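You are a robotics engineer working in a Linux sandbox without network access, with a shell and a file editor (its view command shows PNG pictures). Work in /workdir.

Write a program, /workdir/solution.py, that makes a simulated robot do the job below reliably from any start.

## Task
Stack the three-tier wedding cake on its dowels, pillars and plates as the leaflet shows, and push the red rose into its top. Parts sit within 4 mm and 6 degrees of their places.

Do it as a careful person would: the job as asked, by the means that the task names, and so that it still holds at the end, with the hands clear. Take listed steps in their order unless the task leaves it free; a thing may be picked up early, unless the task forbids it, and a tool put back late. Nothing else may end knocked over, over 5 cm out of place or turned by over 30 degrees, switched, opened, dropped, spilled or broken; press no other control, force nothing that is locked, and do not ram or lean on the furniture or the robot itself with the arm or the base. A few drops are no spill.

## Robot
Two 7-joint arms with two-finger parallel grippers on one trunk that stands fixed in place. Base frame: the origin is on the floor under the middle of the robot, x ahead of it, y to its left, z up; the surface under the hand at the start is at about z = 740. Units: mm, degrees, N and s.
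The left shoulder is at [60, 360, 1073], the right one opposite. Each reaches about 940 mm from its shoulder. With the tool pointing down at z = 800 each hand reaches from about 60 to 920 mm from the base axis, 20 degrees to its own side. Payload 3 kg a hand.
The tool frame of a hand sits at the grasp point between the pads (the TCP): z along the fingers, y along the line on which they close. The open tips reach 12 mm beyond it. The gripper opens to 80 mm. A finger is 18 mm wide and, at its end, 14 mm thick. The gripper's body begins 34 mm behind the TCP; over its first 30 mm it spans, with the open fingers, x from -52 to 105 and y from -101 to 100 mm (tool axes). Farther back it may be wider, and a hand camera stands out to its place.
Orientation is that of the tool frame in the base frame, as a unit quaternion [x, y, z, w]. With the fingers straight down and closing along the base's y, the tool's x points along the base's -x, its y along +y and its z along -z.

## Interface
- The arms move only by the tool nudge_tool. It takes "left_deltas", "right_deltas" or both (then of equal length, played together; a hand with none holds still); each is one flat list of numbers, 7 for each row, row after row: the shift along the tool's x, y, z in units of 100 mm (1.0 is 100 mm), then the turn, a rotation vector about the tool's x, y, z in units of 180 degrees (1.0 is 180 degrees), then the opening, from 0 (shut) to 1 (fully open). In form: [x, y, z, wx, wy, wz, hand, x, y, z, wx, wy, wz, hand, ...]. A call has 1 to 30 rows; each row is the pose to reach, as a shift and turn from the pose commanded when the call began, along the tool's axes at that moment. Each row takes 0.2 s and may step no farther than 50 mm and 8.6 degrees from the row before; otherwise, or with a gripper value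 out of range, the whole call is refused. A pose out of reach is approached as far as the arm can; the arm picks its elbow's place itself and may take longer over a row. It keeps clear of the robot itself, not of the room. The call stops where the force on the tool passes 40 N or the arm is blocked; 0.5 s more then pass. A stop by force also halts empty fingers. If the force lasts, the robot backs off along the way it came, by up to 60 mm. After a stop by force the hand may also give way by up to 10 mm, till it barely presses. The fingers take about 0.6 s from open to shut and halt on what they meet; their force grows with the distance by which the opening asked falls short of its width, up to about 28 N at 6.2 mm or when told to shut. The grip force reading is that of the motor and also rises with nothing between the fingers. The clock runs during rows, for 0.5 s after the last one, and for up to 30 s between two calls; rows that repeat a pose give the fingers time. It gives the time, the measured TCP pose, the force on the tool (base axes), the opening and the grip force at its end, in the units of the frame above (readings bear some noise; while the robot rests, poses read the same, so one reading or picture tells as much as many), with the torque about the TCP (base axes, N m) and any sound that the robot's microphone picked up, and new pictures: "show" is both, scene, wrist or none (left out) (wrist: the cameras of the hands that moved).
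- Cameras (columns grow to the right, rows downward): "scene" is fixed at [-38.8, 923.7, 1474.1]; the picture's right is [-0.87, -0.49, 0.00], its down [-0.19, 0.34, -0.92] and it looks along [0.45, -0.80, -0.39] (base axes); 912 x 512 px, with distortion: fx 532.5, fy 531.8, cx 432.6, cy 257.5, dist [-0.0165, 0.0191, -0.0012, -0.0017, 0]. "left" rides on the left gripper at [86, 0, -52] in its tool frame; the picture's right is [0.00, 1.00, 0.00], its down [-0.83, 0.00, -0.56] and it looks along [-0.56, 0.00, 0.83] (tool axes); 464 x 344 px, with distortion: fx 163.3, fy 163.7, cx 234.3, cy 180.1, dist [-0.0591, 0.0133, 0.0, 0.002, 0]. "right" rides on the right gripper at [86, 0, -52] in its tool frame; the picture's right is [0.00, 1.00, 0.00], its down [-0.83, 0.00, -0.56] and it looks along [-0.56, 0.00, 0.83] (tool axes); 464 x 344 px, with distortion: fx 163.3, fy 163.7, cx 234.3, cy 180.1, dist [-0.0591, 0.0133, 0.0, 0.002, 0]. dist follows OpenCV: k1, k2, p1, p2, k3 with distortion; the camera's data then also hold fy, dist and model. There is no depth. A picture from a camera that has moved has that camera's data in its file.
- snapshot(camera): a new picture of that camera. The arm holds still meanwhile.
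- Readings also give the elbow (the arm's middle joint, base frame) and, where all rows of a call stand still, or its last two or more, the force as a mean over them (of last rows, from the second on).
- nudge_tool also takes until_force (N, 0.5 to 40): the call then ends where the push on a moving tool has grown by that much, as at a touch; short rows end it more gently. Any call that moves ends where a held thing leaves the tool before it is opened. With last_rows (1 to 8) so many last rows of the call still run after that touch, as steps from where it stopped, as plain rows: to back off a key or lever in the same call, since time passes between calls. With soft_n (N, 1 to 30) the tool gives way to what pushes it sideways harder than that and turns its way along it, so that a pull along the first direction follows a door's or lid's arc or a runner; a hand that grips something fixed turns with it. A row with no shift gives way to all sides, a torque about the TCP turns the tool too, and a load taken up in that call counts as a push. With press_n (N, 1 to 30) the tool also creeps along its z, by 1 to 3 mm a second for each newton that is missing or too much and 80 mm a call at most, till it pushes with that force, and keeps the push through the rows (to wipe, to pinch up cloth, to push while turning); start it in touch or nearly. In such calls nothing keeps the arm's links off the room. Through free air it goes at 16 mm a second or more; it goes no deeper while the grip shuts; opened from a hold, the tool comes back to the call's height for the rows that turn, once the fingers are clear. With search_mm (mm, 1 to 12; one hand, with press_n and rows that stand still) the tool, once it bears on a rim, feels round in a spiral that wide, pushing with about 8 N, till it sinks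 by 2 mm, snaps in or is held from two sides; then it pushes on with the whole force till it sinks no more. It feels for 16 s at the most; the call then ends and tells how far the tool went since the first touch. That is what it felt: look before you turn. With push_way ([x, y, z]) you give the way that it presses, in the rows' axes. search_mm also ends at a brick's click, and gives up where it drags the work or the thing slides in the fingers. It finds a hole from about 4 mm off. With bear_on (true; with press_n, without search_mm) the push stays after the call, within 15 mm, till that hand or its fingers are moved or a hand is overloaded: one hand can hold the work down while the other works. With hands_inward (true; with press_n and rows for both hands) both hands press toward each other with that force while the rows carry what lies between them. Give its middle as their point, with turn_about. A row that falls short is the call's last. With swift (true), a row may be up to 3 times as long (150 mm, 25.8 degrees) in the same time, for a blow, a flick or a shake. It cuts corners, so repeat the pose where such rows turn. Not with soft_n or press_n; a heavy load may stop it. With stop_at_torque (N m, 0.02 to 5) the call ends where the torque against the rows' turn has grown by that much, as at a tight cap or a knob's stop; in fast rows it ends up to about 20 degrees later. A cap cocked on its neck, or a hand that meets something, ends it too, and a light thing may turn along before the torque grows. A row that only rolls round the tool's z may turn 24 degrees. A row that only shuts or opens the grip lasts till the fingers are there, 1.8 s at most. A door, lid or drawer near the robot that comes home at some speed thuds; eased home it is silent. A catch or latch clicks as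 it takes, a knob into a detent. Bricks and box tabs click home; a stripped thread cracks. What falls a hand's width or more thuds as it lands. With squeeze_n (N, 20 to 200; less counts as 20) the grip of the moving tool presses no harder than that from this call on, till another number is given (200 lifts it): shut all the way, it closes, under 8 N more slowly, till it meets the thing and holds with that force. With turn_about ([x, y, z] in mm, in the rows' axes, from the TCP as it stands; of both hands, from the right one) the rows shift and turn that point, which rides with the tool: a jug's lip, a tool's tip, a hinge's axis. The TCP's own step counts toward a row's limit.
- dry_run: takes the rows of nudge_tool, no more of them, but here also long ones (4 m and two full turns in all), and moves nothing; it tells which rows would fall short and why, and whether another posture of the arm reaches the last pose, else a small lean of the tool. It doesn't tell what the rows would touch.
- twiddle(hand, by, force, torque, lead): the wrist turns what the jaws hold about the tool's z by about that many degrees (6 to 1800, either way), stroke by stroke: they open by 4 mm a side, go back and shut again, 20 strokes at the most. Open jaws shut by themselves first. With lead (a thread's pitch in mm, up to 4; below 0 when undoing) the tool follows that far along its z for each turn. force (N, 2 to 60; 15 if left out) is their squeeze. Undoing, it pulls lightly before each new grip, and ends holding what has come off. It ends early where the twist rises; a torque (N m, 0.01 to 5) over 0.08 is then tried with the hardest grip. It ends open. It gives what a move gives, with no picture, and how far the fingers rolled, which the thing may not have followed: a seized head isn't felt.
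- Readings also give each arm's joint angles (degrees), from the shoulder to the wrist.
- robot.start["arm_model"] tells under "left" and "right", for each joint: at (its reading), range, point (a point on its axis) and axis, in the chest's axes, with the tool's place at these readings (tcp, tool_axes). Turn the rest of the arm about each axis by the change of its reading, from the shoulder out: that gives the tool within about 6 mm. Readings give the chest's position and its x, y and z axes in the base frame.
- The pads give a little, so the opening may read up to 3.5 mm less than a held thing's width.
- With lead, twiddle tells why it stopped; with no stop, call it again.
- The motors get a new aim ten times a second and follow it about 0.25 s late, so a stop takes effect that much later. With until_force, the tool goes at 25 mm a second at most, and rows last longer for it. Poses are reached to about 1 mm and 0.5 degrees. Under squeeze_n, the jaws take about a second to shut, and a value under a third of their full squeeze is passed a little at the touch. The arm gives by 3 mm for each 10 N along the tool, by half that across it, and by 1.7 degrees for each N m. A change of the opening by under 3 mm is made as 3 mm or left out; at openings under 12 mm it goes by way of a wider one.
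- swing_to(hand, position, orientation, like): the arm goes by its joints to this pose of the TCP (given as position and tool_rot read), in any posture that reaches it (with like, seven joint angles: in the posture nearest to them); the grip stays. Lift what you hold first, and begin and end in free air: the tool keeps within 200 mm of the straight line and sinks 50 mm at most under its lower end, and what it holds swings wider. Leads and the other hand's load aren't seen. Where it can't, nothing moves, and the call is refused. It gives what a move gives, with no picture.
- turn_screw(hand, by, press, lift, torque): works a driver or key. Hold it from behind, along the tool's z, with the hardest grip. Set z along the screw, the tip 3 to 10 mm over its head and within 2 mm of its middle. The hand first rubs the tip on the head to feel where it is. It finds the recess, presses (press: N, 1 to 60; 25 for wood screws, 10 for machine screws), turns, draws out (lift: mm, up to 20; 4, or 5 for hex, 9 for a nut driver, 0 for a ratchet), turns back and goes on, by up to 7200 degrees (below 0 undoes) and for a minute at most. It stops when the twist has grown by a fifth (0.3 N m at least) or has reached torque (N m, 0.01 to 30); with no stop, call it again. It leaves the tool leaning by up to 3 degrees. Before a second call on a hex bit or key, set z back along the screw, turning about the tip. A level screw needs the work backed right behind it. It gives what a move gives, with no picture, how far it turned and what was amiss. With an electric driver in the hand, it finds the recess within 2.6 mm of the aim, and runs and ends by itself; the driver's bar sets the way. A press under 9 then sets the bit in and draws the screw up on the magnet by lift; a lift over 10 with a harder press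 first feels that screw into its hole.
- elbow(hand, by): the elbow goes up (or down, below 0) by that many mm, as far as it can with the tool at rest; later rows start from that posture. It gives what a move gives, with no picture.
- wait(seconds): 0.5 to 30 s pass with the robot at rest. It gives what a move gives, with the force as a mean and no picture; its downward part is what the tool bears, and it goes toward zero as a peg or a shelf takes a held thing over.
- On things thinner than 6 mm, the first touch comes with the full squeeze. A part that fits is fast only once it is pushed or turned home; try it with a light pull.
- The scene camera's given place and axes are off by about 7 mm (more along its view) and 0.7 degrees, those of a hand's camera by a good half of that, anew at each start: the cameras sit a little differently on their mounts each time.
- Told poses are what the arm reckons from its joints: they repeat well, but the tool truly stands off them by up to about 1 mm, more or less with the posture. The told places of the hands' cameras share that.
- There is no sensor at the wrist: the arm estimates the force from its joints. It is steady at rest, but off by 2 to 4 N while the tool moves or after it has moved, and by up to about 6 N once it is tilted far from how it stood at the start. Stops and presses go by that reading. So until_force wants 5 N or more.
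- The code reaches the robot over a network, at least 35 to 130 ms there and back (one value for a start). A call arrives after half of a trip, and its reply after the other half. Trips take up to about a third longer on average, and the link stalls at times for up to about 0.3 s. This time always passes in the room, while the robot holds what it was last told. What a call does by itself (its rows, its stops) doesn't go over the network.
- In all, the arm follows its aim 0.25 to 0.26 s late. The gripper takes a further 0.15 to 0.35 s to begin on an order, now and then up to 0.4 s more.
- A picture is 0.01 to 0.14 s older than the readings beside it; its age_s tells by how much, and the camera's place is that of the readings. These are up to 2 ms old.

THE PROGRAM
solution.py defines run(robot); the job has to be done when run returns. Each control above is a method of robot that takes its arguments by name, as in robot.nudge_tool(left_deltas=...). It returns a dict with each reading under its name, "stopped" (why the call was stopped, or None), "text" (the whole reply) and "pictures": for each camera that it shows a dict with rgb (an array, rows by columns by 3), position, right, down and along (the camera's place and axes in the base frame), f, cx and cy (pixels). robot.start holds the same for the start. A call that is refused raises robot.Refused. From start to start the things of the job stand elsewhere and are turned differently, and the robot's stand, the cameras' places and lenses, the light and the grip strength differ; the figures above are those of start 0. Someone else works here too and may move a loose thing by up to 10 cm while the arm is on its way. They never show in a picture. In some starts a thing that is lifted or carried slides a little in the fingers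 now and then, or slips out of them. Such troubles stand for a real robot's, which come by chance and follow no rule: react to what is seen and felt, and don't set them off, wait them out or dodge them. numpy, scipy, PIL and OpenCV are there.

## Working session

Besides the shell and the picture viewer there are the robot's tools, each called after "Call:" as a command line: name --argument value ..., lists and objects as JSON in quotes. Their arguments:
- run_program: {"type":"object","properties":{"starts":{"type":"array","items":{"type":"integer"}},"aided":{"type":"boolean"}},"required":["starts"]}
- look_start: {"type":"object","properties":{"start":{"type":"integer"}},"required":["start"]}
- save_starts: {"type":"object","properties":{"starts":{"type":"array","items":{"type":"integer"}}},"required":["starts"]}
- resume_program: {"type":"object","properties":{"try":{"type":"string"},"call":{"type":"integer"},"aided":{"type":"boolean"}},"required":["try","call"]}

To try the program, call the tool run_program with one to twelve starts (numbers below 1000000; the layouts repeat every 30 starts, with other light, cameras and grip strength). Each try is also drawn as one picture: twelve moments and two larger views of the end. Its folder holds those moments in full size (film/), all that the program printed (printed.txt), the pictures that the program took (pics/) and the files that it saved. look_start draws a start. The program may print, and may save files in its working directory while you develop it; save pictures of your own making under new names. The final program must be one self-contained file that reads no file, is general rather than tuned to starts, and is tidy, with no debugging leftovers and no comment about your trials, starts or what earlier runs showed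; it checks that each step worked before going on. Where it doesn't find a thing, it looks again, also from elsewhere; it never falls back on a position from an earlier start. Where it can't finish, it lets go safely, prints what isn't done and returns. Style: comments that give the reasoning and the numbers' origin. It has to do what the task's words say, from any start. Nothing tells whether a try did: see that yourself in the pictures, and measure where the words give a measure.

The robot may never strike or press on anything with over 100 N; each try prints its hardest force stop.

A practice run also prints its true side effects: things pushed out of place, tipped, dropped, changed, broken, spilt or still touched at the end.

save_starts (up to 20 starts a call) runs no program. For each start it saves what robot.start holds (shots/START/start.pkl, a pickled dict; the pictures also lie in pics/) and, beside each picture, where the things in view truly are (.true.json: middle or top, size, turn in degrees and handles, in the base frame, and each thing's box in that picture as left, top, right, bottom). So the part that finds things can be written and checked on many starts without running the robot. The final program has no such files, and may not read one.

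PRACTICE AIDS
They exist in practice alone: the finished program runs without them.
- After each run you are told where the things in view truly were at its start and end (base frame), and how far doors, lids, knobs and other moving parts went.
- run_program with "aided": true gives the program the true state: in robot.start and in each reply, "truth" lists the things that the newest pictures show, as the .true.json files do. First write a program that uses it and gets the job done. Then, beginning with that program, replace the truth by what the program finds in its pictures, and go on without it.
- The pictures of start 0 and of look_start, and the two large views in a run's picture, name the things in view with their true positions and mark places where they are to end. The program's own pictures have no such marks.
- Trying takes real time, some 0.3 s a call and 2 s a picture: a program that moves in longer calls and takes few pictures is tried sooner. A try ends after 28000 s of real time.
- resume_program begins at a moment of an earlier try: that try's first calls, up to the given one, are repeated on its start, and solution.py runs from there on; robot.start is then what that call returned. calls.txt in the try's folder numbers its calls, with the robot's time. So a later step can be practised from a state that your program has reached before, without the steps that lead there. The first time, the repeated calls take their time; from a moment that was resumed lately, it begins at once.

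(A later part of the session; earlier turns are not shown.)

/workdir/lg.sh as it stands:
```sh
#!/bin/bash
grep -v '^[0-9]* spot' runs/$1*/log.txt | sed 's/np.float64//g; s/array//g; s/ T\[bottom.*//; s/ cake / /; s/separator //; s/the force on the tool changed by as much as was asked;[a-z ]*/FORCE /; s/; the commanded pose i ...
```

Call:
run_program --starts '[7,14,15,16,17,18,19,20,21,22]' --aided true

```text
start 7: the program ran to its end; ended at 748 s after 503 calls; force stops 0; side effects: none; picture: runs/036_start7/film.png
truly, at the start (base frame, mm): bottom cake tier middle [795.0, 50.0, 796.0], turned -90.0 degrees; long cake dowel middle [630.0, -115.0, 814.0], turned -90.0 degrees; long cake pillar middle [697.0, -115.0, 780.0], turned -90.0 degrees; long cake dowel middle [630.0, -163.0, 814.0], turned -90.0 degrees; long cake pillar middle [697.0, -177.0, 780.0], turned -90.0 degrees; long cake dowel middle [630.0, -211.0, 814.0], turned -90.0 degrees; long cake pillar middle [697.0, -239.0, 780.0], turned -90.0 degrees; long cake dowel middle [630.0, -259.0, 814.0], turned -90.0 degrees; long cake pillar middle [697.0, -301.0, 780.0], turned -90.0 degrees; large separator plate middle [830.0, -255.0, 765.0], turned -90.0 degrees; middle cake tier middle [700.0, 320.0, 808.0], turned -90.0 degrees; short cake dowel middle [780.0, -115.0, 797.0], turned -90.0 degrees; short cake pillar middle [630.0, 110.0, 772.0], turned -90.0 degrees; short cake dowel middle [830.0, -115.0, 797.0], turned -90.0 degrees; short cake pillar middle [630.0, 50.0, 772.0], turned -90.0 degrees; short cake dowel middle [880.0, -115.0, 797.0], turned -90.0 degrees
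truly, at the end (base frame, mm): bottom cake tier middle [795.0, 50.0, 796.0], turned -90.0 degrees; long cake pillar middle [833.0, 13.0, 872.0], turned -91.0 degrees; long cake pillar middle [833.0, 87.0, 872.0], turned -76.0 degrees; long cake pillar middle [759.0, 13.0, 872.0], turned -69.0 degrees; long cake pillar middle [759.0, 87.0, 872.0], turned -89.0 degrees; large separator plate middle [797.0, 50.0, 906.0], turned -90.0 degrees; middle cake tier middle [796.0, 50.0, 943.0], turned -94.0 degrees; short cake pillar middle [830.0, 48.0, 1001.0], turned -90.0 degrees; short cake pillar middle [778.0, 21.0, 1001.0], turned -82.0 degrees; short cake pillar middle [781.0, 80.0, 1001.0], turned -82.0 degrees; small separator plate middle [796.0, 49.0, 1028.0], turned -94.0 degrees; top cake tier middle [797.0, 49.0, 1056.0], turned -86.0 degrees; large red sugar rose middle [796.0, 49.0, 1087.0], turned -69.0 degrees
Done: survey of the table
Done: long dowels
Done: long pillars
Setback: the fingers closed on nothing
Done: large plate
Done: middle tier
Done: short dowels
Done: short pillars
Done: small plate
Done: top tier
Done: rose

start 14: the program ran to its end; ended at 733 s after 483 calls; force stops 0; side effects: none; picture: runs/036_start14/film.png
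truly, at the start (base frame, mm): bottom cake tier middle [795.0, 50.0, 796.0], turned -90.0 degrees; long cake dowel middle [630.0, -115.0, 814.0], turned -90.0 degrees; long cake pillar middle [697.0, -115.0, 780.0], turned -90.0 degrees; long cake dowel middle [630.0, -163.0, 814.0], turned -90.0 degrees; long cake pillar middle [697.0, -177.0, 780.0], turned -90.0 degrees; long cake dowel middle [630.0, -211.0, 814.0], turned -90.0 degrees; long cake pillar middle [697.0, -239.0, 780.0], turned -90.0 degrees; long cake dowel middle [630.0, -259.0, 814.0], turned -90.0 degrees; long cake pillar middle [697.0, -301.0, 780.0], turned -90.0 degrees; large separator plate middle [830.0, -255.0, 765.0], turned -90.0 degrees; middle cake tier middle [700.0, 320.0, 808.0], turned -90.0 degrees; short cake dowel middle [780.0, -115.0, 797.0], turned -90.0 degrees; short cake pillar middle [630.0, 110.0, 772.0], turned -90.0 degrees; short cake dowel middle [830.0, -115.0, 797.0], turned -90.0 degrees; short cake pillar middle [630.0, 50.0, 772.0], turned -90.0 degrees; short cake dowel middle [880.0, -115.0, 797.0], turned -90.0 degrees
truly, at the end (base frame, mm): bottom cake tier middle [795.0, 50.0, 796.0], turned -90.0 degrees; long cake pillar middle [832.0, 14.0, 872.0], turned -91.0 degrees; long cake pillar middle [832.0, 88.0, 872.0], turned -76.0 degrees; long cake pillar middle [759.0, 14.0, 872.0], turned -67.0 degrees; long cake pillar middle [759.0, 88.0, 872.0], turned -92.0 degrees; large separator plate middle [796.0, 51.0, 906.0], turned -90.0 degrees; middle cake tier middle [795.0, 52.0, 943.0], turned -92.0 degrees; short cake pillar middle [830.0, 50.0, 1001.0], turned -90.0 degrees; short cake pillar middle [778.0, 23.0, 1001.0], turned -82.0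 degrees; short cake pillar middle [780.0, 81.0, 1001.0], turned -83.0 degrees; small separator plate middle [795.0, 51.0, 1028.0], turned -92.0 degrees; top cake tier middle [795.0, 50.0, 1056.0], turned -90.0 degrees; large red sugar rose middle [795.0, 51.0, 1087.0], turned -69.0 degrees
Done: survey of the table
Done: long dowels
Done: long pillars
Done: large plate
Done: middle tier
Done: short dowels
Done: short pillars
Done: small plate
Done: top tier
Done: rose

start 15: the program ran to its end; ended at 694 s after 476 calls; force stops 0; side effects: none; picture: runs/036_start15/film.png
truly, at the start (base frame, mm): bottom cake tier middle [795.0, 50.0, 796.0], turned -90.0 degrees; long cake dowel middle [630.0, -115.0, 814.0], turned -90.0 degrees; long cake pillar middle [697.0, -115.0, 780.0], turned -90.0 degrees; long cake dowel middle [630.0, -163.0, 814.0], turned -90.0 degrees; long cake pillar middle [697.0, -177.0, 780.0], turned -90.0 degrees; long cake dowel middle [630.0, -211.0, 814.0], turned -90.0 degrees; long cake pillar middle [697.0, -239.0, 780.0], turned -90.0 degrees; long cake dowel middle [630.0, -259.0, 814.0], turned -90.0 degrees; long cake pillar middle [697.0, -301.0, 780.0], turned -90.0 degrees; large separator plate middle [830.0, -255.0, 765.0], turned -90.0 degrees; middle cake tier middle [700.0, 320.0, 808.0], turned -90.0 degrees; short cake dowel middle [780.0, -115.0, 797.0], turned -90.0 degrees; short cake pillar middle [630.0, 110.0, 772.0], turned -90.0 degrees; short cake dowel middle [830.0, -115.0, 797.0], turned -90.0 degrees; short cake pillar middle [630.0, 50.0, 772.0], turned -90.0 degrees; short cake dowel middle [880.0, -115.0, 797.0], turned -90.0 degrees
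truly, at the end (base frame, mm): bottom cake tier middle [795.0, 50.0, 796.0], turned -90.0 degrees; long cake pillar middle [832.0, 14.0, 872.0], turned -90.0 degrees; long cake pillar middle [832.0, 87.0, 872.0], turned -75.0 degrees; long cake pillar middle [758.0, 14.0, 872.0], turned -67.0 degrees; long cake pillar middle [759.0, 88.0, 872.0], turned -91.0 degrees; large separator plate middle [795.0, 51.0, 906.0], turned -90.0 degrees; middle cake tier middle [795.0, 51.0, 943.0], turned -93.0 degrees; short cake pillar middle [830.0, 49.0, 1001.0], turned -90.0 degrees; short cake pillar middle [777.0, 22.0, 1001.0], turned -82.0 degrees; short cake pillar middle [780.0, 81.0, 1001.0], turned -82.0 degrees; small separator plate middle [795.0, 50.0, 1028.0], turned -93.0 degrees; top cake tier middle [795.0, 50.0, 1056.0], turned -90.0 degrees; large red sugar rose middle [795.0, 50.0, 1087.0], turned -69.0 degrees
Done: survey of the table
Done: long dowels
Done: long pillars
Done: large plate
Done: middle tier
Done: short dowels
Done: short pillars
Done: small plate
Done: top tier
Done: rose

start 16: the program ran to its end; ended at 687 s after 482 calls; force stops 0; side effects: none; picture: runs/036_start16/film.png
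truly, at the start (base frame, mm): bottom cake tier middle [795.0, 50.0, 796.0], turned -90.0 degrees; long cake dowel middle [630.0, -115.0, 814.0], turned -90.0 degrees; long cake pillar middle [697.0, -115.0, 780.0], turned -90.0 degrees; long cake dowel middle [630.0, -163.0, 814.0], turned -90.0 degrees; long cake pillar middle [697.0, -177.0, 780.0], turned -90.0 degrees; long cake dowel middle [630.0, -211.0, 814.0], turned -90.0 degrees; long cake pillar middle [697.0, -239.0, 780.0], turned -90.0 degrees; long cake dowel middle [630.0, -259.0, 814.0], turned -90.0 degrees; long cake pillar middle [697.0, -301.0, 780.0], turned -90.0 degrees; large separator plate middle [830.0, -255.0, 765.0], turned -90.0 degrees; middle cake tier middle [700.0, 320.0, 808.0], turned -90.0 degrees; short cake dowel middle [780.0, -115.0, 797.0], turned -90.0 degrees; short cake pillar middle [630.0, 110.0, 772.0], turned -90.0 degrees; short cake dowel middle [830.0, -115.0, 797.0], turned -90.0 degrees; short cake pillar middle [630.0, 50.0, 772.0], turned -90.0 degrees; short cake dowel middle [880.0, -115.0, 797.0], turned -90.0 degrees
truly, at the end (base frame, mm): bottom cake tier middle [795.0, 50.0, 796.0], turned -90.0 degrees; long cake pillar middle [833.0, 13.0, 872.0], turned -89.0 degrees; long cake pillar middle [833.0, 87.0, 872.0], turned -76.0 degrees; long cake pillar middle [759.0, 14.0, 872.0], turned -69.0 degrees; long cake pillar middle [759.0, 87.0, 872.0], turned -93.0 degrees; large separator plate middle [796.0, 51.0, 906.0], turned -90.0 degrees; middle cake tier middle [797.0, 51.0, 943.0], turned -95.0 degrees; short cake pillar middle [831.0, 48.0, 1001.0], turned -90.0 degrees; short cake pillar middle [778.0, 22.0, 1001.0], turned -82.0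 degrees; short cake pillar middle [783.0, 81.0, 1001.0], turned -82.0 degrees; small separator plate middle [797.0, 50.0, 1028.0], turned -95.0 degrees; top cake tier middle [797.0, 49.0, 1056.0], turned -89.0 degrees; large red sugar rose middle [798.0, 50.0, 1087.0], turned -68.0 degrees
Done: survey of the table
Done: long dowels
Done: long pillars
Done: large plate
Done: middle tier
Done: short dowels
Done: short pillars
Done: small plate
Done: top tier
Done: rose

start 17: the program ran to its end; ended at 766 s after 528 calls; force stops 1, the hardest at 40 N; side effects: top tier broken; picture: runs/036_start17/film.png
truly, at the start (base frame, mm): bottom cake tier middle [795.0, 50.0, 796.0], turned -90.0 degrees; long cake dowel middle [630.0, -115.0, 814.0], turned -90.0 degrees; long cake pillar middle [697.0, -115.0, 780.0], turned -90.0 degrees; long cake dowel middle [630.0, -163.0, 814.0], turned -90.0 degrees; long cake pillar middle [697.0, -177.0, 780.0], turned -90.0 degrees; long cake dowel middle [630.0, -211.0, 814.0], turned -90.0 degrees; long cake pillar middle [697.0, -239.0, 780.0], turned -90.0 degrees; long cake dowel middle [630.0, -259.0, 814.0], turned -90.0 degrees; long cake pillar middle [697.0, -301.0, 780.0], turned -90.0 degrees; large separator plate middle [830.0, -255.0, 765.0], turned -90.0 degrees; middle cake tier middle [700.0, 320.0, 808.0], turned -90.0 degrees; short cake dowel middle [780.0, -115.0, 797.0], turned -90.0 degrees; short cake pillar middle [630.0, 110.0, 772.0], turned -90.0 degrees; short cake dowel middle [830.0, -115.0, 797.0], turned -90.0 degrees; short cake pillar middle [630.0, 50.0, 772.0], turned -90.0 degrees; short cake dowel middle [880.0, -115.0, 797.0], turned -90.0 degrees
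truly, at the end (base frame, mm): bottom cake tier middle [795.0, 50.0, 796.0], turned -90.0 degrees; long cake pillar middle [832.0, 13.0, 872.0], turned -91.0 degrees; long cake pillar middle [832.0, 86.0, 872.0], turned -67.0 degrees; long cake pillar middle [759.0, 13.0, 872.0], turned -62.0 degrees; long cake pillar middle [759.0, 87.0, 872.0], turned -82.0 degrees; large separator plate middle [784.0, 67.0, 906.0], turned -114.0 degrees; middle cake tier middle [783.0, 67.0, 943.0], turned -118.0 degrees; short cake pillar middle [813.0, 51.0, 1001.0], turned -105.0 degrees; short cake pillar middle [755.0, 49.0, 1001.0], turned -98.0 degrees; short cake pillar middle [781.0, 100.0, 1001.0], turned -132.0 degrees; small separator plate middle [1034.0, 105.0, 755.0], turned 36.0 degrees; top cake tier middle [980.0, 175.0, 771.0], turned -161.0 degrees; large red sugar rose middle [631.0, -314.0, 783.0], turned -90.0 degrees
Done: survey of the table
Done: long dowels
Done: long pillars
Done: large plate
Done: middle tier
Done: short dowels
Done: short pillars
Done: small plate
Setback: stopped in row 6 (left hand): the force on the tool passed its limit at 40 N (the readings are from after the stop); the commanded pose is now the measured one
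Setback: the left arm fell short
Setback: the top tier is no longer where it was
Setback: the top tier is no longer where it was
Gave up: four attempts failed. Not done: top tier, rose.

start 18: the program ran to its end; ended at 689 s after 476 calls; force stops 0; side effects: none; picture: runs/036_start18/film.png
truly, at the start (base frame, mm): bottom cake tier middle [795.0, 50.0, 796.0], turned -90.0 degrees; long cake dowel middle [630.0, -115.0, 814.0], turned -90.0 degrees; long cake pillar middle [697.0, -115.0, 780.0], turned -90.0 degrees; long cake dowel middle [630.0, -163.0, 814.0], turned -90.0 degrees; long cake pillar middle [697.0, -177.0, 780.0], turned -90.0 degrees; long cake dowel middle [630.0, -211.0, 814.0], turned -90.0 degrees; long cake pillar middle [697.0, -239.0, 780.0], turned -90.0 degrees; long cake dowel middle [630.0, -259.0, 814.0], turned -90.0 degrees; long cake pillar middle [697.0, -301.0, 780.0], turned -90.0 degrees; large separator plate middle [830.0, -255.0, 765.0], turned -90.0 degrees; middle cake tier middle [700.0, 320.0, 808.0], turned -90.0 degrees; short cake dowel middle [780.0, -115.0, 797.0], turned -90.0 degrees; short cake pillar middle [630.0, 110.0, 772.0], turned -90.0 degrees; short cake dowel middle [830.0, -115.0, 797.0], turned -90.0 degrees; short cake pillar middle [630.0, 50.0, 772.0], turned -90.0 degrees; short cake dowel middle [880.0, -115.0, 797.0], turned -90.0 degrees
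truly, at the end (base frame, mm): bottom cake tier middle [795.0, 50.0, 796.0], turned -90.0 degrees; long cake pillar middle [832.0, 13.0, 872.0], turned -90.0 degrees; long cake pillar middle [832.0, 87.0, 872.0], turned -68.0 degrees; long cake pillar middle [758.0, 14.0, 872.0], turned -69.0 degrees; long cake pillar middle [759.0, 87.0, 872.0], turned -75.0 degrees; large separator plate middle [796.0, 51.0, 906.0], turned -90.0 degrees; middle cake tier middle [795.0, 51.0, 943.0], turned -94.0 degrees; short cake pillar middle [829.0, 47.0, 1001.0], turned -89.0 degrees; short cake pillar middle [776.0, 22.0, 1001.0], turned -82.0 degrees; short cake pillar middle [781.0, 81.0, 1001.0], turned -82.0 degrees; small separator plate middle [796.0, 50.0, 1028.0], turned -94.0 degrees; top cake tier middle [796.0, 49.0, 1056.0], turned -88.0 degrees; large red sugar rose middle [796.0, 50.0, 1087.0], turned -68.0 degrees
Done: survey of the table
Done: long dowels
Done: long pillars
Done: large plate
Done: middle tier
Done: short dowels
Done: short pillars
Done: small plate
Done: top tier
Done: rose

start 19: the program ran to its end; ended at 714 s after 500 calls; force stops 0; side effects: none; picture: runs/036_start19/film.png
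truly, at the start (base frame, mm): bottom cake tier middle [795.0, 50.0, 796.0], turned -90.0 degrees; long cake dowel middle [630.0, -115.0, 814.0], turned -90.0 degrees; long cake pillar middle [697.0, -115.0, 780.0], turned -90.0 degrees; long cake dowel middle [630.0, -163.0, 814.0], turned -90.0 degrees; long cake pillar middle [697.0, -177.0, 780.0], turned -90.0 degrees; long cake dowel middle [630.0, -211.0, 814.0], turned -90.0 degrees; long cake pillar middle [697.0, -239.0, 780.0], turned -90.0 degrees; long cake dowel middle [630.0, -259.0, 814.0], turned -90.0 degrees; long cake pillar middle [697.0, -301.0, 780.0], turned -90.0 degrees; large separator plate middle [830.0, -255.0, 765.0], turned -90.0 degrees; middle cake tier middle [700.0, 320.0, 808.0], turned -90.0 degrees; short cake dowel middle [780.0, -115.0, 797.0], turned -90.0 degrees; short cake pillar middle [630.0, 110.0, 772.0], turned -90.0 degrees; short cake dowel middle [830.0, -115.0, 797.0], turned -90.0 degrees; short cake pillar middle [630.0, 50.0, 772.0], turned -90.0 degrees; short cake dowel middle [880.0, -115.0, 797.0], turned -90.0 degrees
truly, at the end (base frame, mm): bottom cake tier middle [795.0, 50.0, 796.0], turned -90.0 degrees; long cake pillar middle [832.0, 12.0, 872.0], turned -90.0 degrees; long cake pillar middle [833.0, 86.0, 872.0], turned -68.0 degrees; long cake pillar middle [759.0, 13.0, 872.0], turned -68.0 degrees; long cake pillar middle [759.0, 87.0, 872.0], turned -83.0 degrees; large separator plate middle [796.0, 50.0, 906.0], turned -90.0 degrees; middle cake tier middle [797.0, 50.0, 943.0], turned -93.0 degrees; short cake pillar middle [831.0, 48.0, 1001.0], turned -90.0 degrees; short cake pillar middle [778.0, 21.0, 1001.0], turned -81.0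 degrees; short cake pillar middle [782.0, 80.0, 1001.0], turned -82.0 degrees; small separator plate middle [797.0, 50.0, 1028.0], turned -93.0 degrees; top cake tier middle [797.0, 49.0, 1056.0], turned -90.0 degrees; large red sugar rose middle [798.0, 50.0, 1087.0], turned -68.0 degrees
Done: survey of the table
Done: long dowels
Done: long pillars
Setback: the fingers closed on nothing
Done: large plate
Done: middle tier
Done: short dowels
Done: short pillars
Done: small plate
Done: top tier
Done: rose

start 20: the program ran to its end; ended at 727 s after 479 calls; force stops 0; side effects: none; picture: runs/036_start20/film.png
truly, at the start (base frame, mm): bottom cake tier middle [795.0, 50.0, 796.0], turned -90.0 degrees; long cake dowel middle [630.0, -115.0, 814.0], turned -90.0 degrees; long cake pillar middle [697.0, -115.0, 780.0], turned -90.0 degrees; long cake dowel middle [630.0, -163.0, 814.0], turned -90.0 degrees; long cake pillar middle [697.0, -177.0, 780.0], turned -90.0 degrees; long cake dowel middle [630.0, -211.0, 814.0], turned -90.0 degrees; long cake pillar middle [697.0, -239.0, 780.0], turned -90.0 degrees; long cake dowel middle [630.0, -259.0, 814.0], turned -90.0 degrees; long cake pillar middle [697.0, -301.0, 780.0], turned -90.0 degrees; large separator plate middle [830.0, -255.0, 765.0], turned -90.0 degrees; middle cake tier middle [700.0, 320.0, 808.0], turned -90.0 degrees; short cake dowel middle [780.0, -115.0, 797.0], turned -90.0 degrees; short cake pillar middle [630.0, 110.0, 772.0], turned -90.0 degrees; short cake dowel middle [830.0, -115.0, 797.0], turned -90.0 degrees; short cake pillar middle [630.0, 50.0, 772.0], turned -90.0 degrees; short cake dowel middle [880.0, -115.0, 797.0], turned -90.0 degrees
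truly, at the end (base frame, mm): bottom cake tier middle [795.0, 50.0, 796.0], turned -90.0 degrees; long cake pillar middle [833.0, 14.0, 872.0], turned -90.0 degrees; long cake pillar middle [833.0, 87.0, 872.0], turned -76.0 degrees; long cake pillar middle [759.0, 14.0, 872.0], turned -66.0 degrees; long cake pillar middle [759.0, 87.0, 872.0], turned -83.0 degrees; large separator plate middle [797.0, 51.0, 906.0], turned -90.0 degrees; middle cake tier middle [797.0, 51.0, 943.0], turned -93.0 degrees; short cake pillar middle [831.0, 49.0, 1001.0], turned -90.0 degrees; short cake pillar middle [778.0, 22.0, 1001.0], turned -82.0 degrees; short cake pillar middle [781.0, 81.0, 1001.0], turned -82.0 degrees; small separator plate middle [797.0, 50.0, 1028.0], turned -93.0 degrees; top cake tier middle [797.0, 50.0, 1056.0], turned -90.0 degrees; large red sugar rose middle [798.0, 51.0, 1087.0], turned -67.0 degrees
Done: survey of the table
Done: long dowels
Done: long pillars
Done: large plate
Done: middle tier
Done: short dowels
Done: short pillars
Done: small plate
Done: top tier
Done: rose

start 21: the program ran to its end; ended at 685 s after 483 calls; force stops 0; side effects: none; picture: runs/036_start21/film.png
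truly, at the start (base frame, mm): bottom cake tier middle [795.0, 50.0, 796.0], turned -90.0 degrees; long cake dowel middle [630.0, -115.0, 814.0], turned -90.0 degrees; long cake pillar middle [697.0, -115.0, 780.0], turned -90.0 degrees; long cake dowel middle [630.0, -163.0, 814.0], turned -90.0 degrees; long cake pillar middle [697.0, -177.0, 780.0], turned -90.0 degrees; long cake dowel middle [630.0, -211.0, 814.0], turned -90.0 degrees; long cake pillar middle [697.0, -239.0, 780.0], turned -90.0 degrees; long cake dowel middle [630.0, -259.0, 814.0], turned -90.0 degrees; long cake pillar middle [697.0, -301.0, 780.0], turned -90.0 degrees; large separator plate middle [830.0, -255.0, 765.0], turned -90.0 degrees; middle cake tier middle [700.0, 320.0, 808.0], turned -90.0 degrees; short cake dowel middle [780.0, -115.0, 797.0], turned -90.0 degrees; short cake pillar middle [630.0, 110.0, 772.0], turned -90.0 degrees; short cake dowel middle [830.0, -115.0, 797.0], turned -90.0 degrees; short cake pillar middle [630.0, 50.0, 772.0], turned -90.0 degrees; short cake dowel middle [880.0, -115.0, 797.0], turned -90.0 degrees
truly, at the end (base frame, mm): bottom cake tier middle [795.0, 50.0, 796.0], turned -90.0 degrees; long cake pillar middle [833.0, 14.0, 872.0], turned -90.0 degrees; long cake pillar middle [833.0, 87.0, 872.0], turned -75.0 degrees; long cake pillar middle [759.0, 14.0, 872.0], turned -68.0 degrees; long cake pillar middle [759.0, 87.0, 872.0], turned -90.0 degrees; large separator plate middle [796.0, 51.0, 906.0], turned -90.0 degrees; middle cake tier middle [797.0, 51.0, 943.0], turned -93.0 degrees; short cake pillar middle [831.0, 49.0, 1001.0], turned -91.0 degrees; short cake pillar middle [779.0, 22.0, 1001.0], turned -82.0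 degrees; short cake pillar middle [782.0, 81.0, 1001.0], turned -83.0 degrees; small separator plate middle [797.0, 50.0, 1028.0], turned -93.0 degrees; top cake tier middle [797.0, 50.0, 1056.0], turned -90.0 degrees; large red sugar rose middle [797.0, 49.0, 1087.0], turned -68.0 degrees
Done: survey of the table
Done: long dowels
Done: long pillars
Done: large plate
Done: middle tier
Done: short dowels
Done: short pillars
Done: small plate
Done: top tier
Done: rose

start 22: the program ran to its end; ended at 720 s after 486 calls; force stops 0; side effects: none; picture: runs/036_start22/film.png
truly, at the start (base frame, mm): bottom cake tier middle [795.0, 50.0, 796.0], turned -90.0 degrees; long cake dowel middle [630.0, -115.0, 814.0], turned -90.0 degrees; long cake pillar middle [697.0, -115.0, 780.0], turned -90.0 degrees; long cake dowel middle [630.0, -163.0, 814.0], turned -90.0 degrees; long cake pillar middle [697.0, -177.0, 780.0], turned -90.0 degrees; long cake dowel middle [630.0, -211.0, 814.0], turned -90.0 degrees; long cake pillar middle [697.0, -239.0, 780.0], turned -90.0 degrees; long cake dowel middle [630.0, -259.0, 814.0], turned -90.0 degrees; long cake pillar middle [697.0, -301.0, 780.0], turned -90.0 degrees; large separator plate middle [830.0, -255.0, 765.0], turned -90.0 degrees; middle cake tier middle [700.0, 320.0, 808.0], turned -90.0 degrees; short cake dowel middle [780.0, -115.0, 797.0], turned -90.0 degrees; short cake pillar middle [630.0, 110.0, 772.0], turned -90.0 degrees; short cake dowel middle [830.0, -115.0, 797.0], turned -90.0 degrees; short cake pillar middle [630.0, 50.0, 772.0], turned -90.0 degrees; short cake dowel middle [880.0, -115.0, 797.0], turned -90.0 degrees
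truly, at the end (base frame, mm): bottom cake tier middle [795.0, 50.0, 796.0], turned -90.0 degrees; long cake pillar middle [832.0, 13.0, 872.0], turned -90.0 degrees; long cake pillar middle [832.0, 87.0, 872.0], turned -75.0 degrees; long cake pillar middle [759.0, 13.0, 872.0], turned -67.0 degrees; long cake pillar middle [759.0, 86.0, 872.0], turned -74.0 degrees; large separator plate middle [796.0, 50.0, 906.0], turned -90.0 degrees; middle cake tier middle [795.0, 49.0, 943.0], turned -93.0 degrees; short cake pillar middle [830.0, 48.0, 1001.0], turned -90.0 degrees; short cake pillar middle [777.0, 20.0, 1001.0], turned -82.0 degrees; short cake pillar middle [780.0, 79.0, 1001.0], turned -82.0 degrees; small separator plate middle [796.0, 49.0, 1028.0], turned -93.0 degrees; top cake tier middle [796.0, 48.0, 1056.0], turned -89.0 degrees; large red sugar rose middle [796.0, 49.0, 1087.0], turned -68.0 degrees
Done: survey of the table
Done: long dowels
Done: long pillars
Done: large plate
Done: middle tier
Done: short dowels
Done: short pillars
Done: small plate
Done: top tier
Done: rose
```

```bash
cd /workdir; ls; wc -l src/*.py; ./lg.sh 036_start17 | tail -80
```

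```text
__pycache__
build.sh
fake.py
kinds.py
lg.sh
lib.py
mont.py
old
pe.py
pics
runs
shots
sim.py
solution.py
src
start0
t_pad.py
t_prof.py
t_ref.py
t_survey.py
v
x1.py
x2.py
x3.py
x4.py
x5.py
  232 src/1_motion.py
  222 src/2_vision.py
  595 src/3_job.py
  153 src/a_motion.py
   11 src/dbg.py
  107 src/debug.py
  166 src/m2.py
  115 src/v2.py
 1601 total
415   v61 measure_tier [795.5  50.4 979.2] d [-0.4 -0.5  0.4] fit 1.00 T[middle tier [796.  51.] y-92 t0 z[907. 979.]]
415 plan short dowel [ 831.  -117.   839.7] right lean 30 yaws 38 30 call 285
418   v62 inspect [ 828.9 -115.8  839.7] d [-2.1  1.2  0. ] fit 0.95 T[short dowel [ 830. -115.] y-90 t0 z[754. 840.]]
420   v63 pick [ 828.7 -116.   839.7] d [-0.1 -0.2  0. ] fit 0.94 T[short dowel [ 830. -115.] y-90 t0 z[754. 840.]]
425   picked gap 8.0 F 41.1 q [  9  52  11  82  10  19 -33]
429   carried [ 780.5   81.  1073.9] gap 7.7 F 40.7 q [30 43  2 65 -4 43  4]
429     held short dowel off [0.5 0.  0.1] tilt 1
429   v64 measure_tier [796.2  50.4 978.5] d [ 0.6  0.  -0.4] fit 0.98 T[middle tier [796.  51.] y-92 t0 z[907. 979.]]
443   v65 confirm [795.5  50.3 978.8] d [-0.6 -0.1  0. ] fit 0.99 T[short dowel [780.  81.] y-99 t0 z[ 923. 1009.]]
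443   v65 measure_tier [796.2  50.4 978.5] d [ 0.   0.  -0.3] fit 0.98 T[middle tier [796.  51.] y-93 t0 z[907. 979.]]
443 plan short dowel [ 879.  -117.   839.7] right lean 35 yaws 30 30 call 306
446   v66 inspect [ 879.4 -115.5  839.7] d [0.4 1.5 0. ] fit 0.95 T[short dowel [ 880. -115.] y-90 t0 z[754. 840.]]
448   v67 pick [ 878.3 -115.8  839.7] d [-1.  -0.3  0. ] fit 0.95 T[short dowel [ 880. -115.] y-90 t0 z[754. 840.]]
454   picked gap 8.0 F 41.0 q [ 10  61   9  68   6  18 -23]
458   carried [ 778.2   21.4 1074.5] gap 8.0 F 41.3 q [24 33  4 83 -1 28 -2]
458     held short dowel off [-0.2  0.6 -0.5] tilt 0
458   v68 measure_tier [796.   50.7 978.9] d [-0.2  0.3  0. ] fit 0.86 T[middle tier [796.  51.] y-93 t0 z[907. 979.]]
470   v69 confirm [795.8  50.6 978.8] d [-0.1 -0.1  0. ] fit 0.99 T[short dowel [778.  22.] y-90 t0 z[ 923. 1009.]]
470   v69 measure_tier [796.3  50.9 978.2] d [ 0.3  0.1 -0.6] fit 0.84 T[middle tier [796.  51.] y-93 t0 z[907. 979.]]
470 PRINT Done: short dowels call 326
470 plan short pillar [630.  108.  794.7] left lean 30 yaws -22 -22 call 326
480   v71 inspect [630.  109.5 794.7] d [0.  1.5 0. ] fit 0.88 T[short pillar [630. 110.] y-90 t0 z[750. 795.]]
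482   v72 pick [631.6 109.  794.7] d [ 1.6 -0.5  0. ] fit 0.78 T[short pillar [630. 110.] y-90 t0 z[750. 795.]]
487   picked gap 20.6 F 41.2 q [ 26  34   0 128   7 -12  -4]
492   carried [ 830.6   50.2 1059.1] gap 20.6 F 41.0 q [27 40 -7 73  8 37 -4]
492     held short pillar off [ 0.4 -0.2 -0.1] tilt 0
492   v73 measure_tier [796.8  50.2 978.5] d [ 0.5 -0.6 -0.4] fit 0.99 T[middle tier [796.  51.] y-93 t0 z[907. 979.]]
504   v74 confirm [796.3  49.7 978.8] d [-0.5 -0.5  0. ] fit 1.00 T[short pillar [831.  48.] y-90 t0 z[ 979. 1024.]]
504   v74 measure_tier [796.6  50.1 978.9] d [-0.2 -0.1  0. ] fit 0.99 T[middle tier [796.  51.] y-93 t0 z[907. 979.]]
504 plan short pillar [630.   48.  794.7] left lean 30 yaws -30 -22 call 350
510   v76 inspect [629.9  49.5 794.7] d [-0.1  1.5  0. ] fit 0.87 T[short pillar [630.  50.] y-90 t0 z[750. 795.]]
512   v77 pick [631.4  48.6 794.7] d [ 1.5 -0.9  0. ] fit 0.75 T[short pillar [630.  50.] y-90 t0 z[750. 795.]]
517   picked gap 20.6 F 41.1 q [ 27  37   1 122  -4  -9   1]
522   carried [ 778.    21.8 1059.6] gap 20.6 F 41.1 q [23 31  3 86 -6 32  6]
522     held short pillar off [0.  0.2 1.4] tilt 1
522   v78 measure_tier [796.3  50.6 979. ] d [-0.3  0.5  0.1] fit 0.96 T[middle tier [796.  51.] y-93 t0 z[907. 979.]]
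534   v79 confirm [796.9  50.7 978.8] d [0.6 0.1 0. ] fit 1.00 T[short pillar [778.  22.] y-82 t0 z[ 979. 1024.]]
534   v79 measure_tier [796.9  50.4 978.8] d [ 0.6 -0.2  0. ] fit 0.98 T[middle tier [796.  51.] y-93 t0 z[907. 979.]]
534 plan short pillar [630.  -12.  794.7] left lean 30 yaws -30 -22 call 373
540   v81 inspect [630.  -10.7 794.7] d [0.  1.3 0. ] fit 0.87 
542   v82 pick [631.5 -11.7 794.7] d [ 1.5 -1.   0. ] fit 0.80 T[short pillar [630. -10.] y-90 t0 z[750. 795.]]
547   picked gap 20.3 F 41.0 q [ 34  40  -4 115 -20  -5  22]
551   carried [ 780.8   80.4 1059.3] gap 20.3 F 41.5 q [14 28  9 92 -6 30  2]
551     held short pillar off [-0.8  0.6  0.7] tilt 0
551   v83 measure_tier [797.   50.  978.5] d [ 0.  -0.4 -0.4] fit 0.69 T[middle tier [796.  51.] y-93 t0 z[907. 979.]]
563   v84 confirm [796.5  50.5 978.8] d [-0.5  0.5  0. ] fit 1.00 T[short pillar [781.  81.] y-82 t0 z[ 979. 1024.]]
563   v84 measure_tier [797.   49.8 978.5] d [ 0.  -0.2 -0.4] fit 0.98 T[middle tier [796.  51.] y-93 t0 z[907. 979.]]
563 PRINT Done: short pillars call 396
563 plan small plate [858.  372.  779.7] left lean 35 yaws -8 -8 call 396
569   v86 inspect [860.  374.3 779.7] d [2.  2.3 0. ] fit 0.79 T[small plate [860. 375.] y-90 t0 z[750. 780.]]
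571   v87 pick [859.7 374.4 779.7] d [-0.3  0.1  0. ] fit 0.68 T[small plate [860. 375.] y-90 t0 z[750. 780.]]
576   picked gap 12.6 F 41.5 q [-10  57  10  86  -6   4  -9]
581   carried [ 797.4   50.2 1073.4] gap 12.6 F 40.5 q [ 21  31   3  86 -21  30  31]
585   v88 pegs 0.0 fit 0.68 
586   v89 pegs 118.5 fit 0.72 
598   v90 confirm [ 797.    50.3 1042.8] d [0.  0.5 0. ] fit 0.77 T[short pillar [831.  48.] y-90 t0 z[ 979. 1024.]]
598 PRINT Done: small plate call 422
598 plan top tier [864.  240.  805.2] left lean 25 yaws -15 -15 call 422
607   v92 inspect [865.  239.2 805.2] d [ 1.  -0.8  0. ] fit 0.82 
609   v93 pick [865.  239.3 805.2] d [0.  0.2 0. ] fit 0.51 
613   stop ['set_opening'] row 3 (left hand): the held thing left the tool  [-2.3, -1.6, 0.4] [1.8, 0.5, 1.3]
615   stop ['set_opening'] row 3 (left hand): the held thing left the tool  [-2.0, -0.9, -0.7] [1.7, 0.6, 1.2]
616   picked gap 56.0 F 2.3 q [ 1 58  9 76 -9 22 -4]
621   carried [ 796.6   50.3 1101.6] gap 56.0 F 1.6 q [ 16  34  10  74 -13  48  15]
633   v94 confirm [ 802.7   50.8 1084.3] d [5.6 1.  0. ] fit 0.06 
635   v95 confirm [ 800.7   53.8 1084.3] d [3.6 4.  0. ] fit -0.07 
637   v96 confirm [ 797.    50.2 1084.3] d [0.  0.4 0. ] fit 0.08 
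639   stop ['go', 'travel'] row 6 (left hand): the force on the tool passed its limit at 40 N (the readings [-3.2, 0.4, 2.2] [2.7, 1.5, 1.6]
639 PRINT Setback: row 6 (left hand): the force on the tool passed its limit at 40 N (the readings are from after the stop) measured one call 452
651   SOUND ['go', 'travel'] thud, thud
654   SHORT ['go', 'travel', 'park'] [(([ 481.7,  381.1, 1073.6]), ([ 1.7,  1.1, -6.1]), (0.8), ([  1, -24,  -4, 145,   0,  55,  -2]))] 
654 PRINT Setback: the left arm fell short call 461
666 plan top tier [ 615.  -159.   805.2] left lean 30 yaws -68 -68 call 469
677   v106 inspect [ 619.1 -158.4  805.2] d [4.1 0.6 0. ] fit -0.01 
718 PRINT Setback: the top tier is no longer where it was call 499
718 plan top tier [ 804.  -132.   805.2] right lean 35 yaws 22 22 call 499
725   v119 inspect [ 797.4 -129.2  805.2] d [-6.6  2.8  0. ] fit 0.47 
762 PRINT Setback: the top tier is no longer where it was call 527
762 PRINT Gave up: four attempts failed. Not done: top tier, rose. call 527
766 end cpu 35 calls 528 pics 130
```

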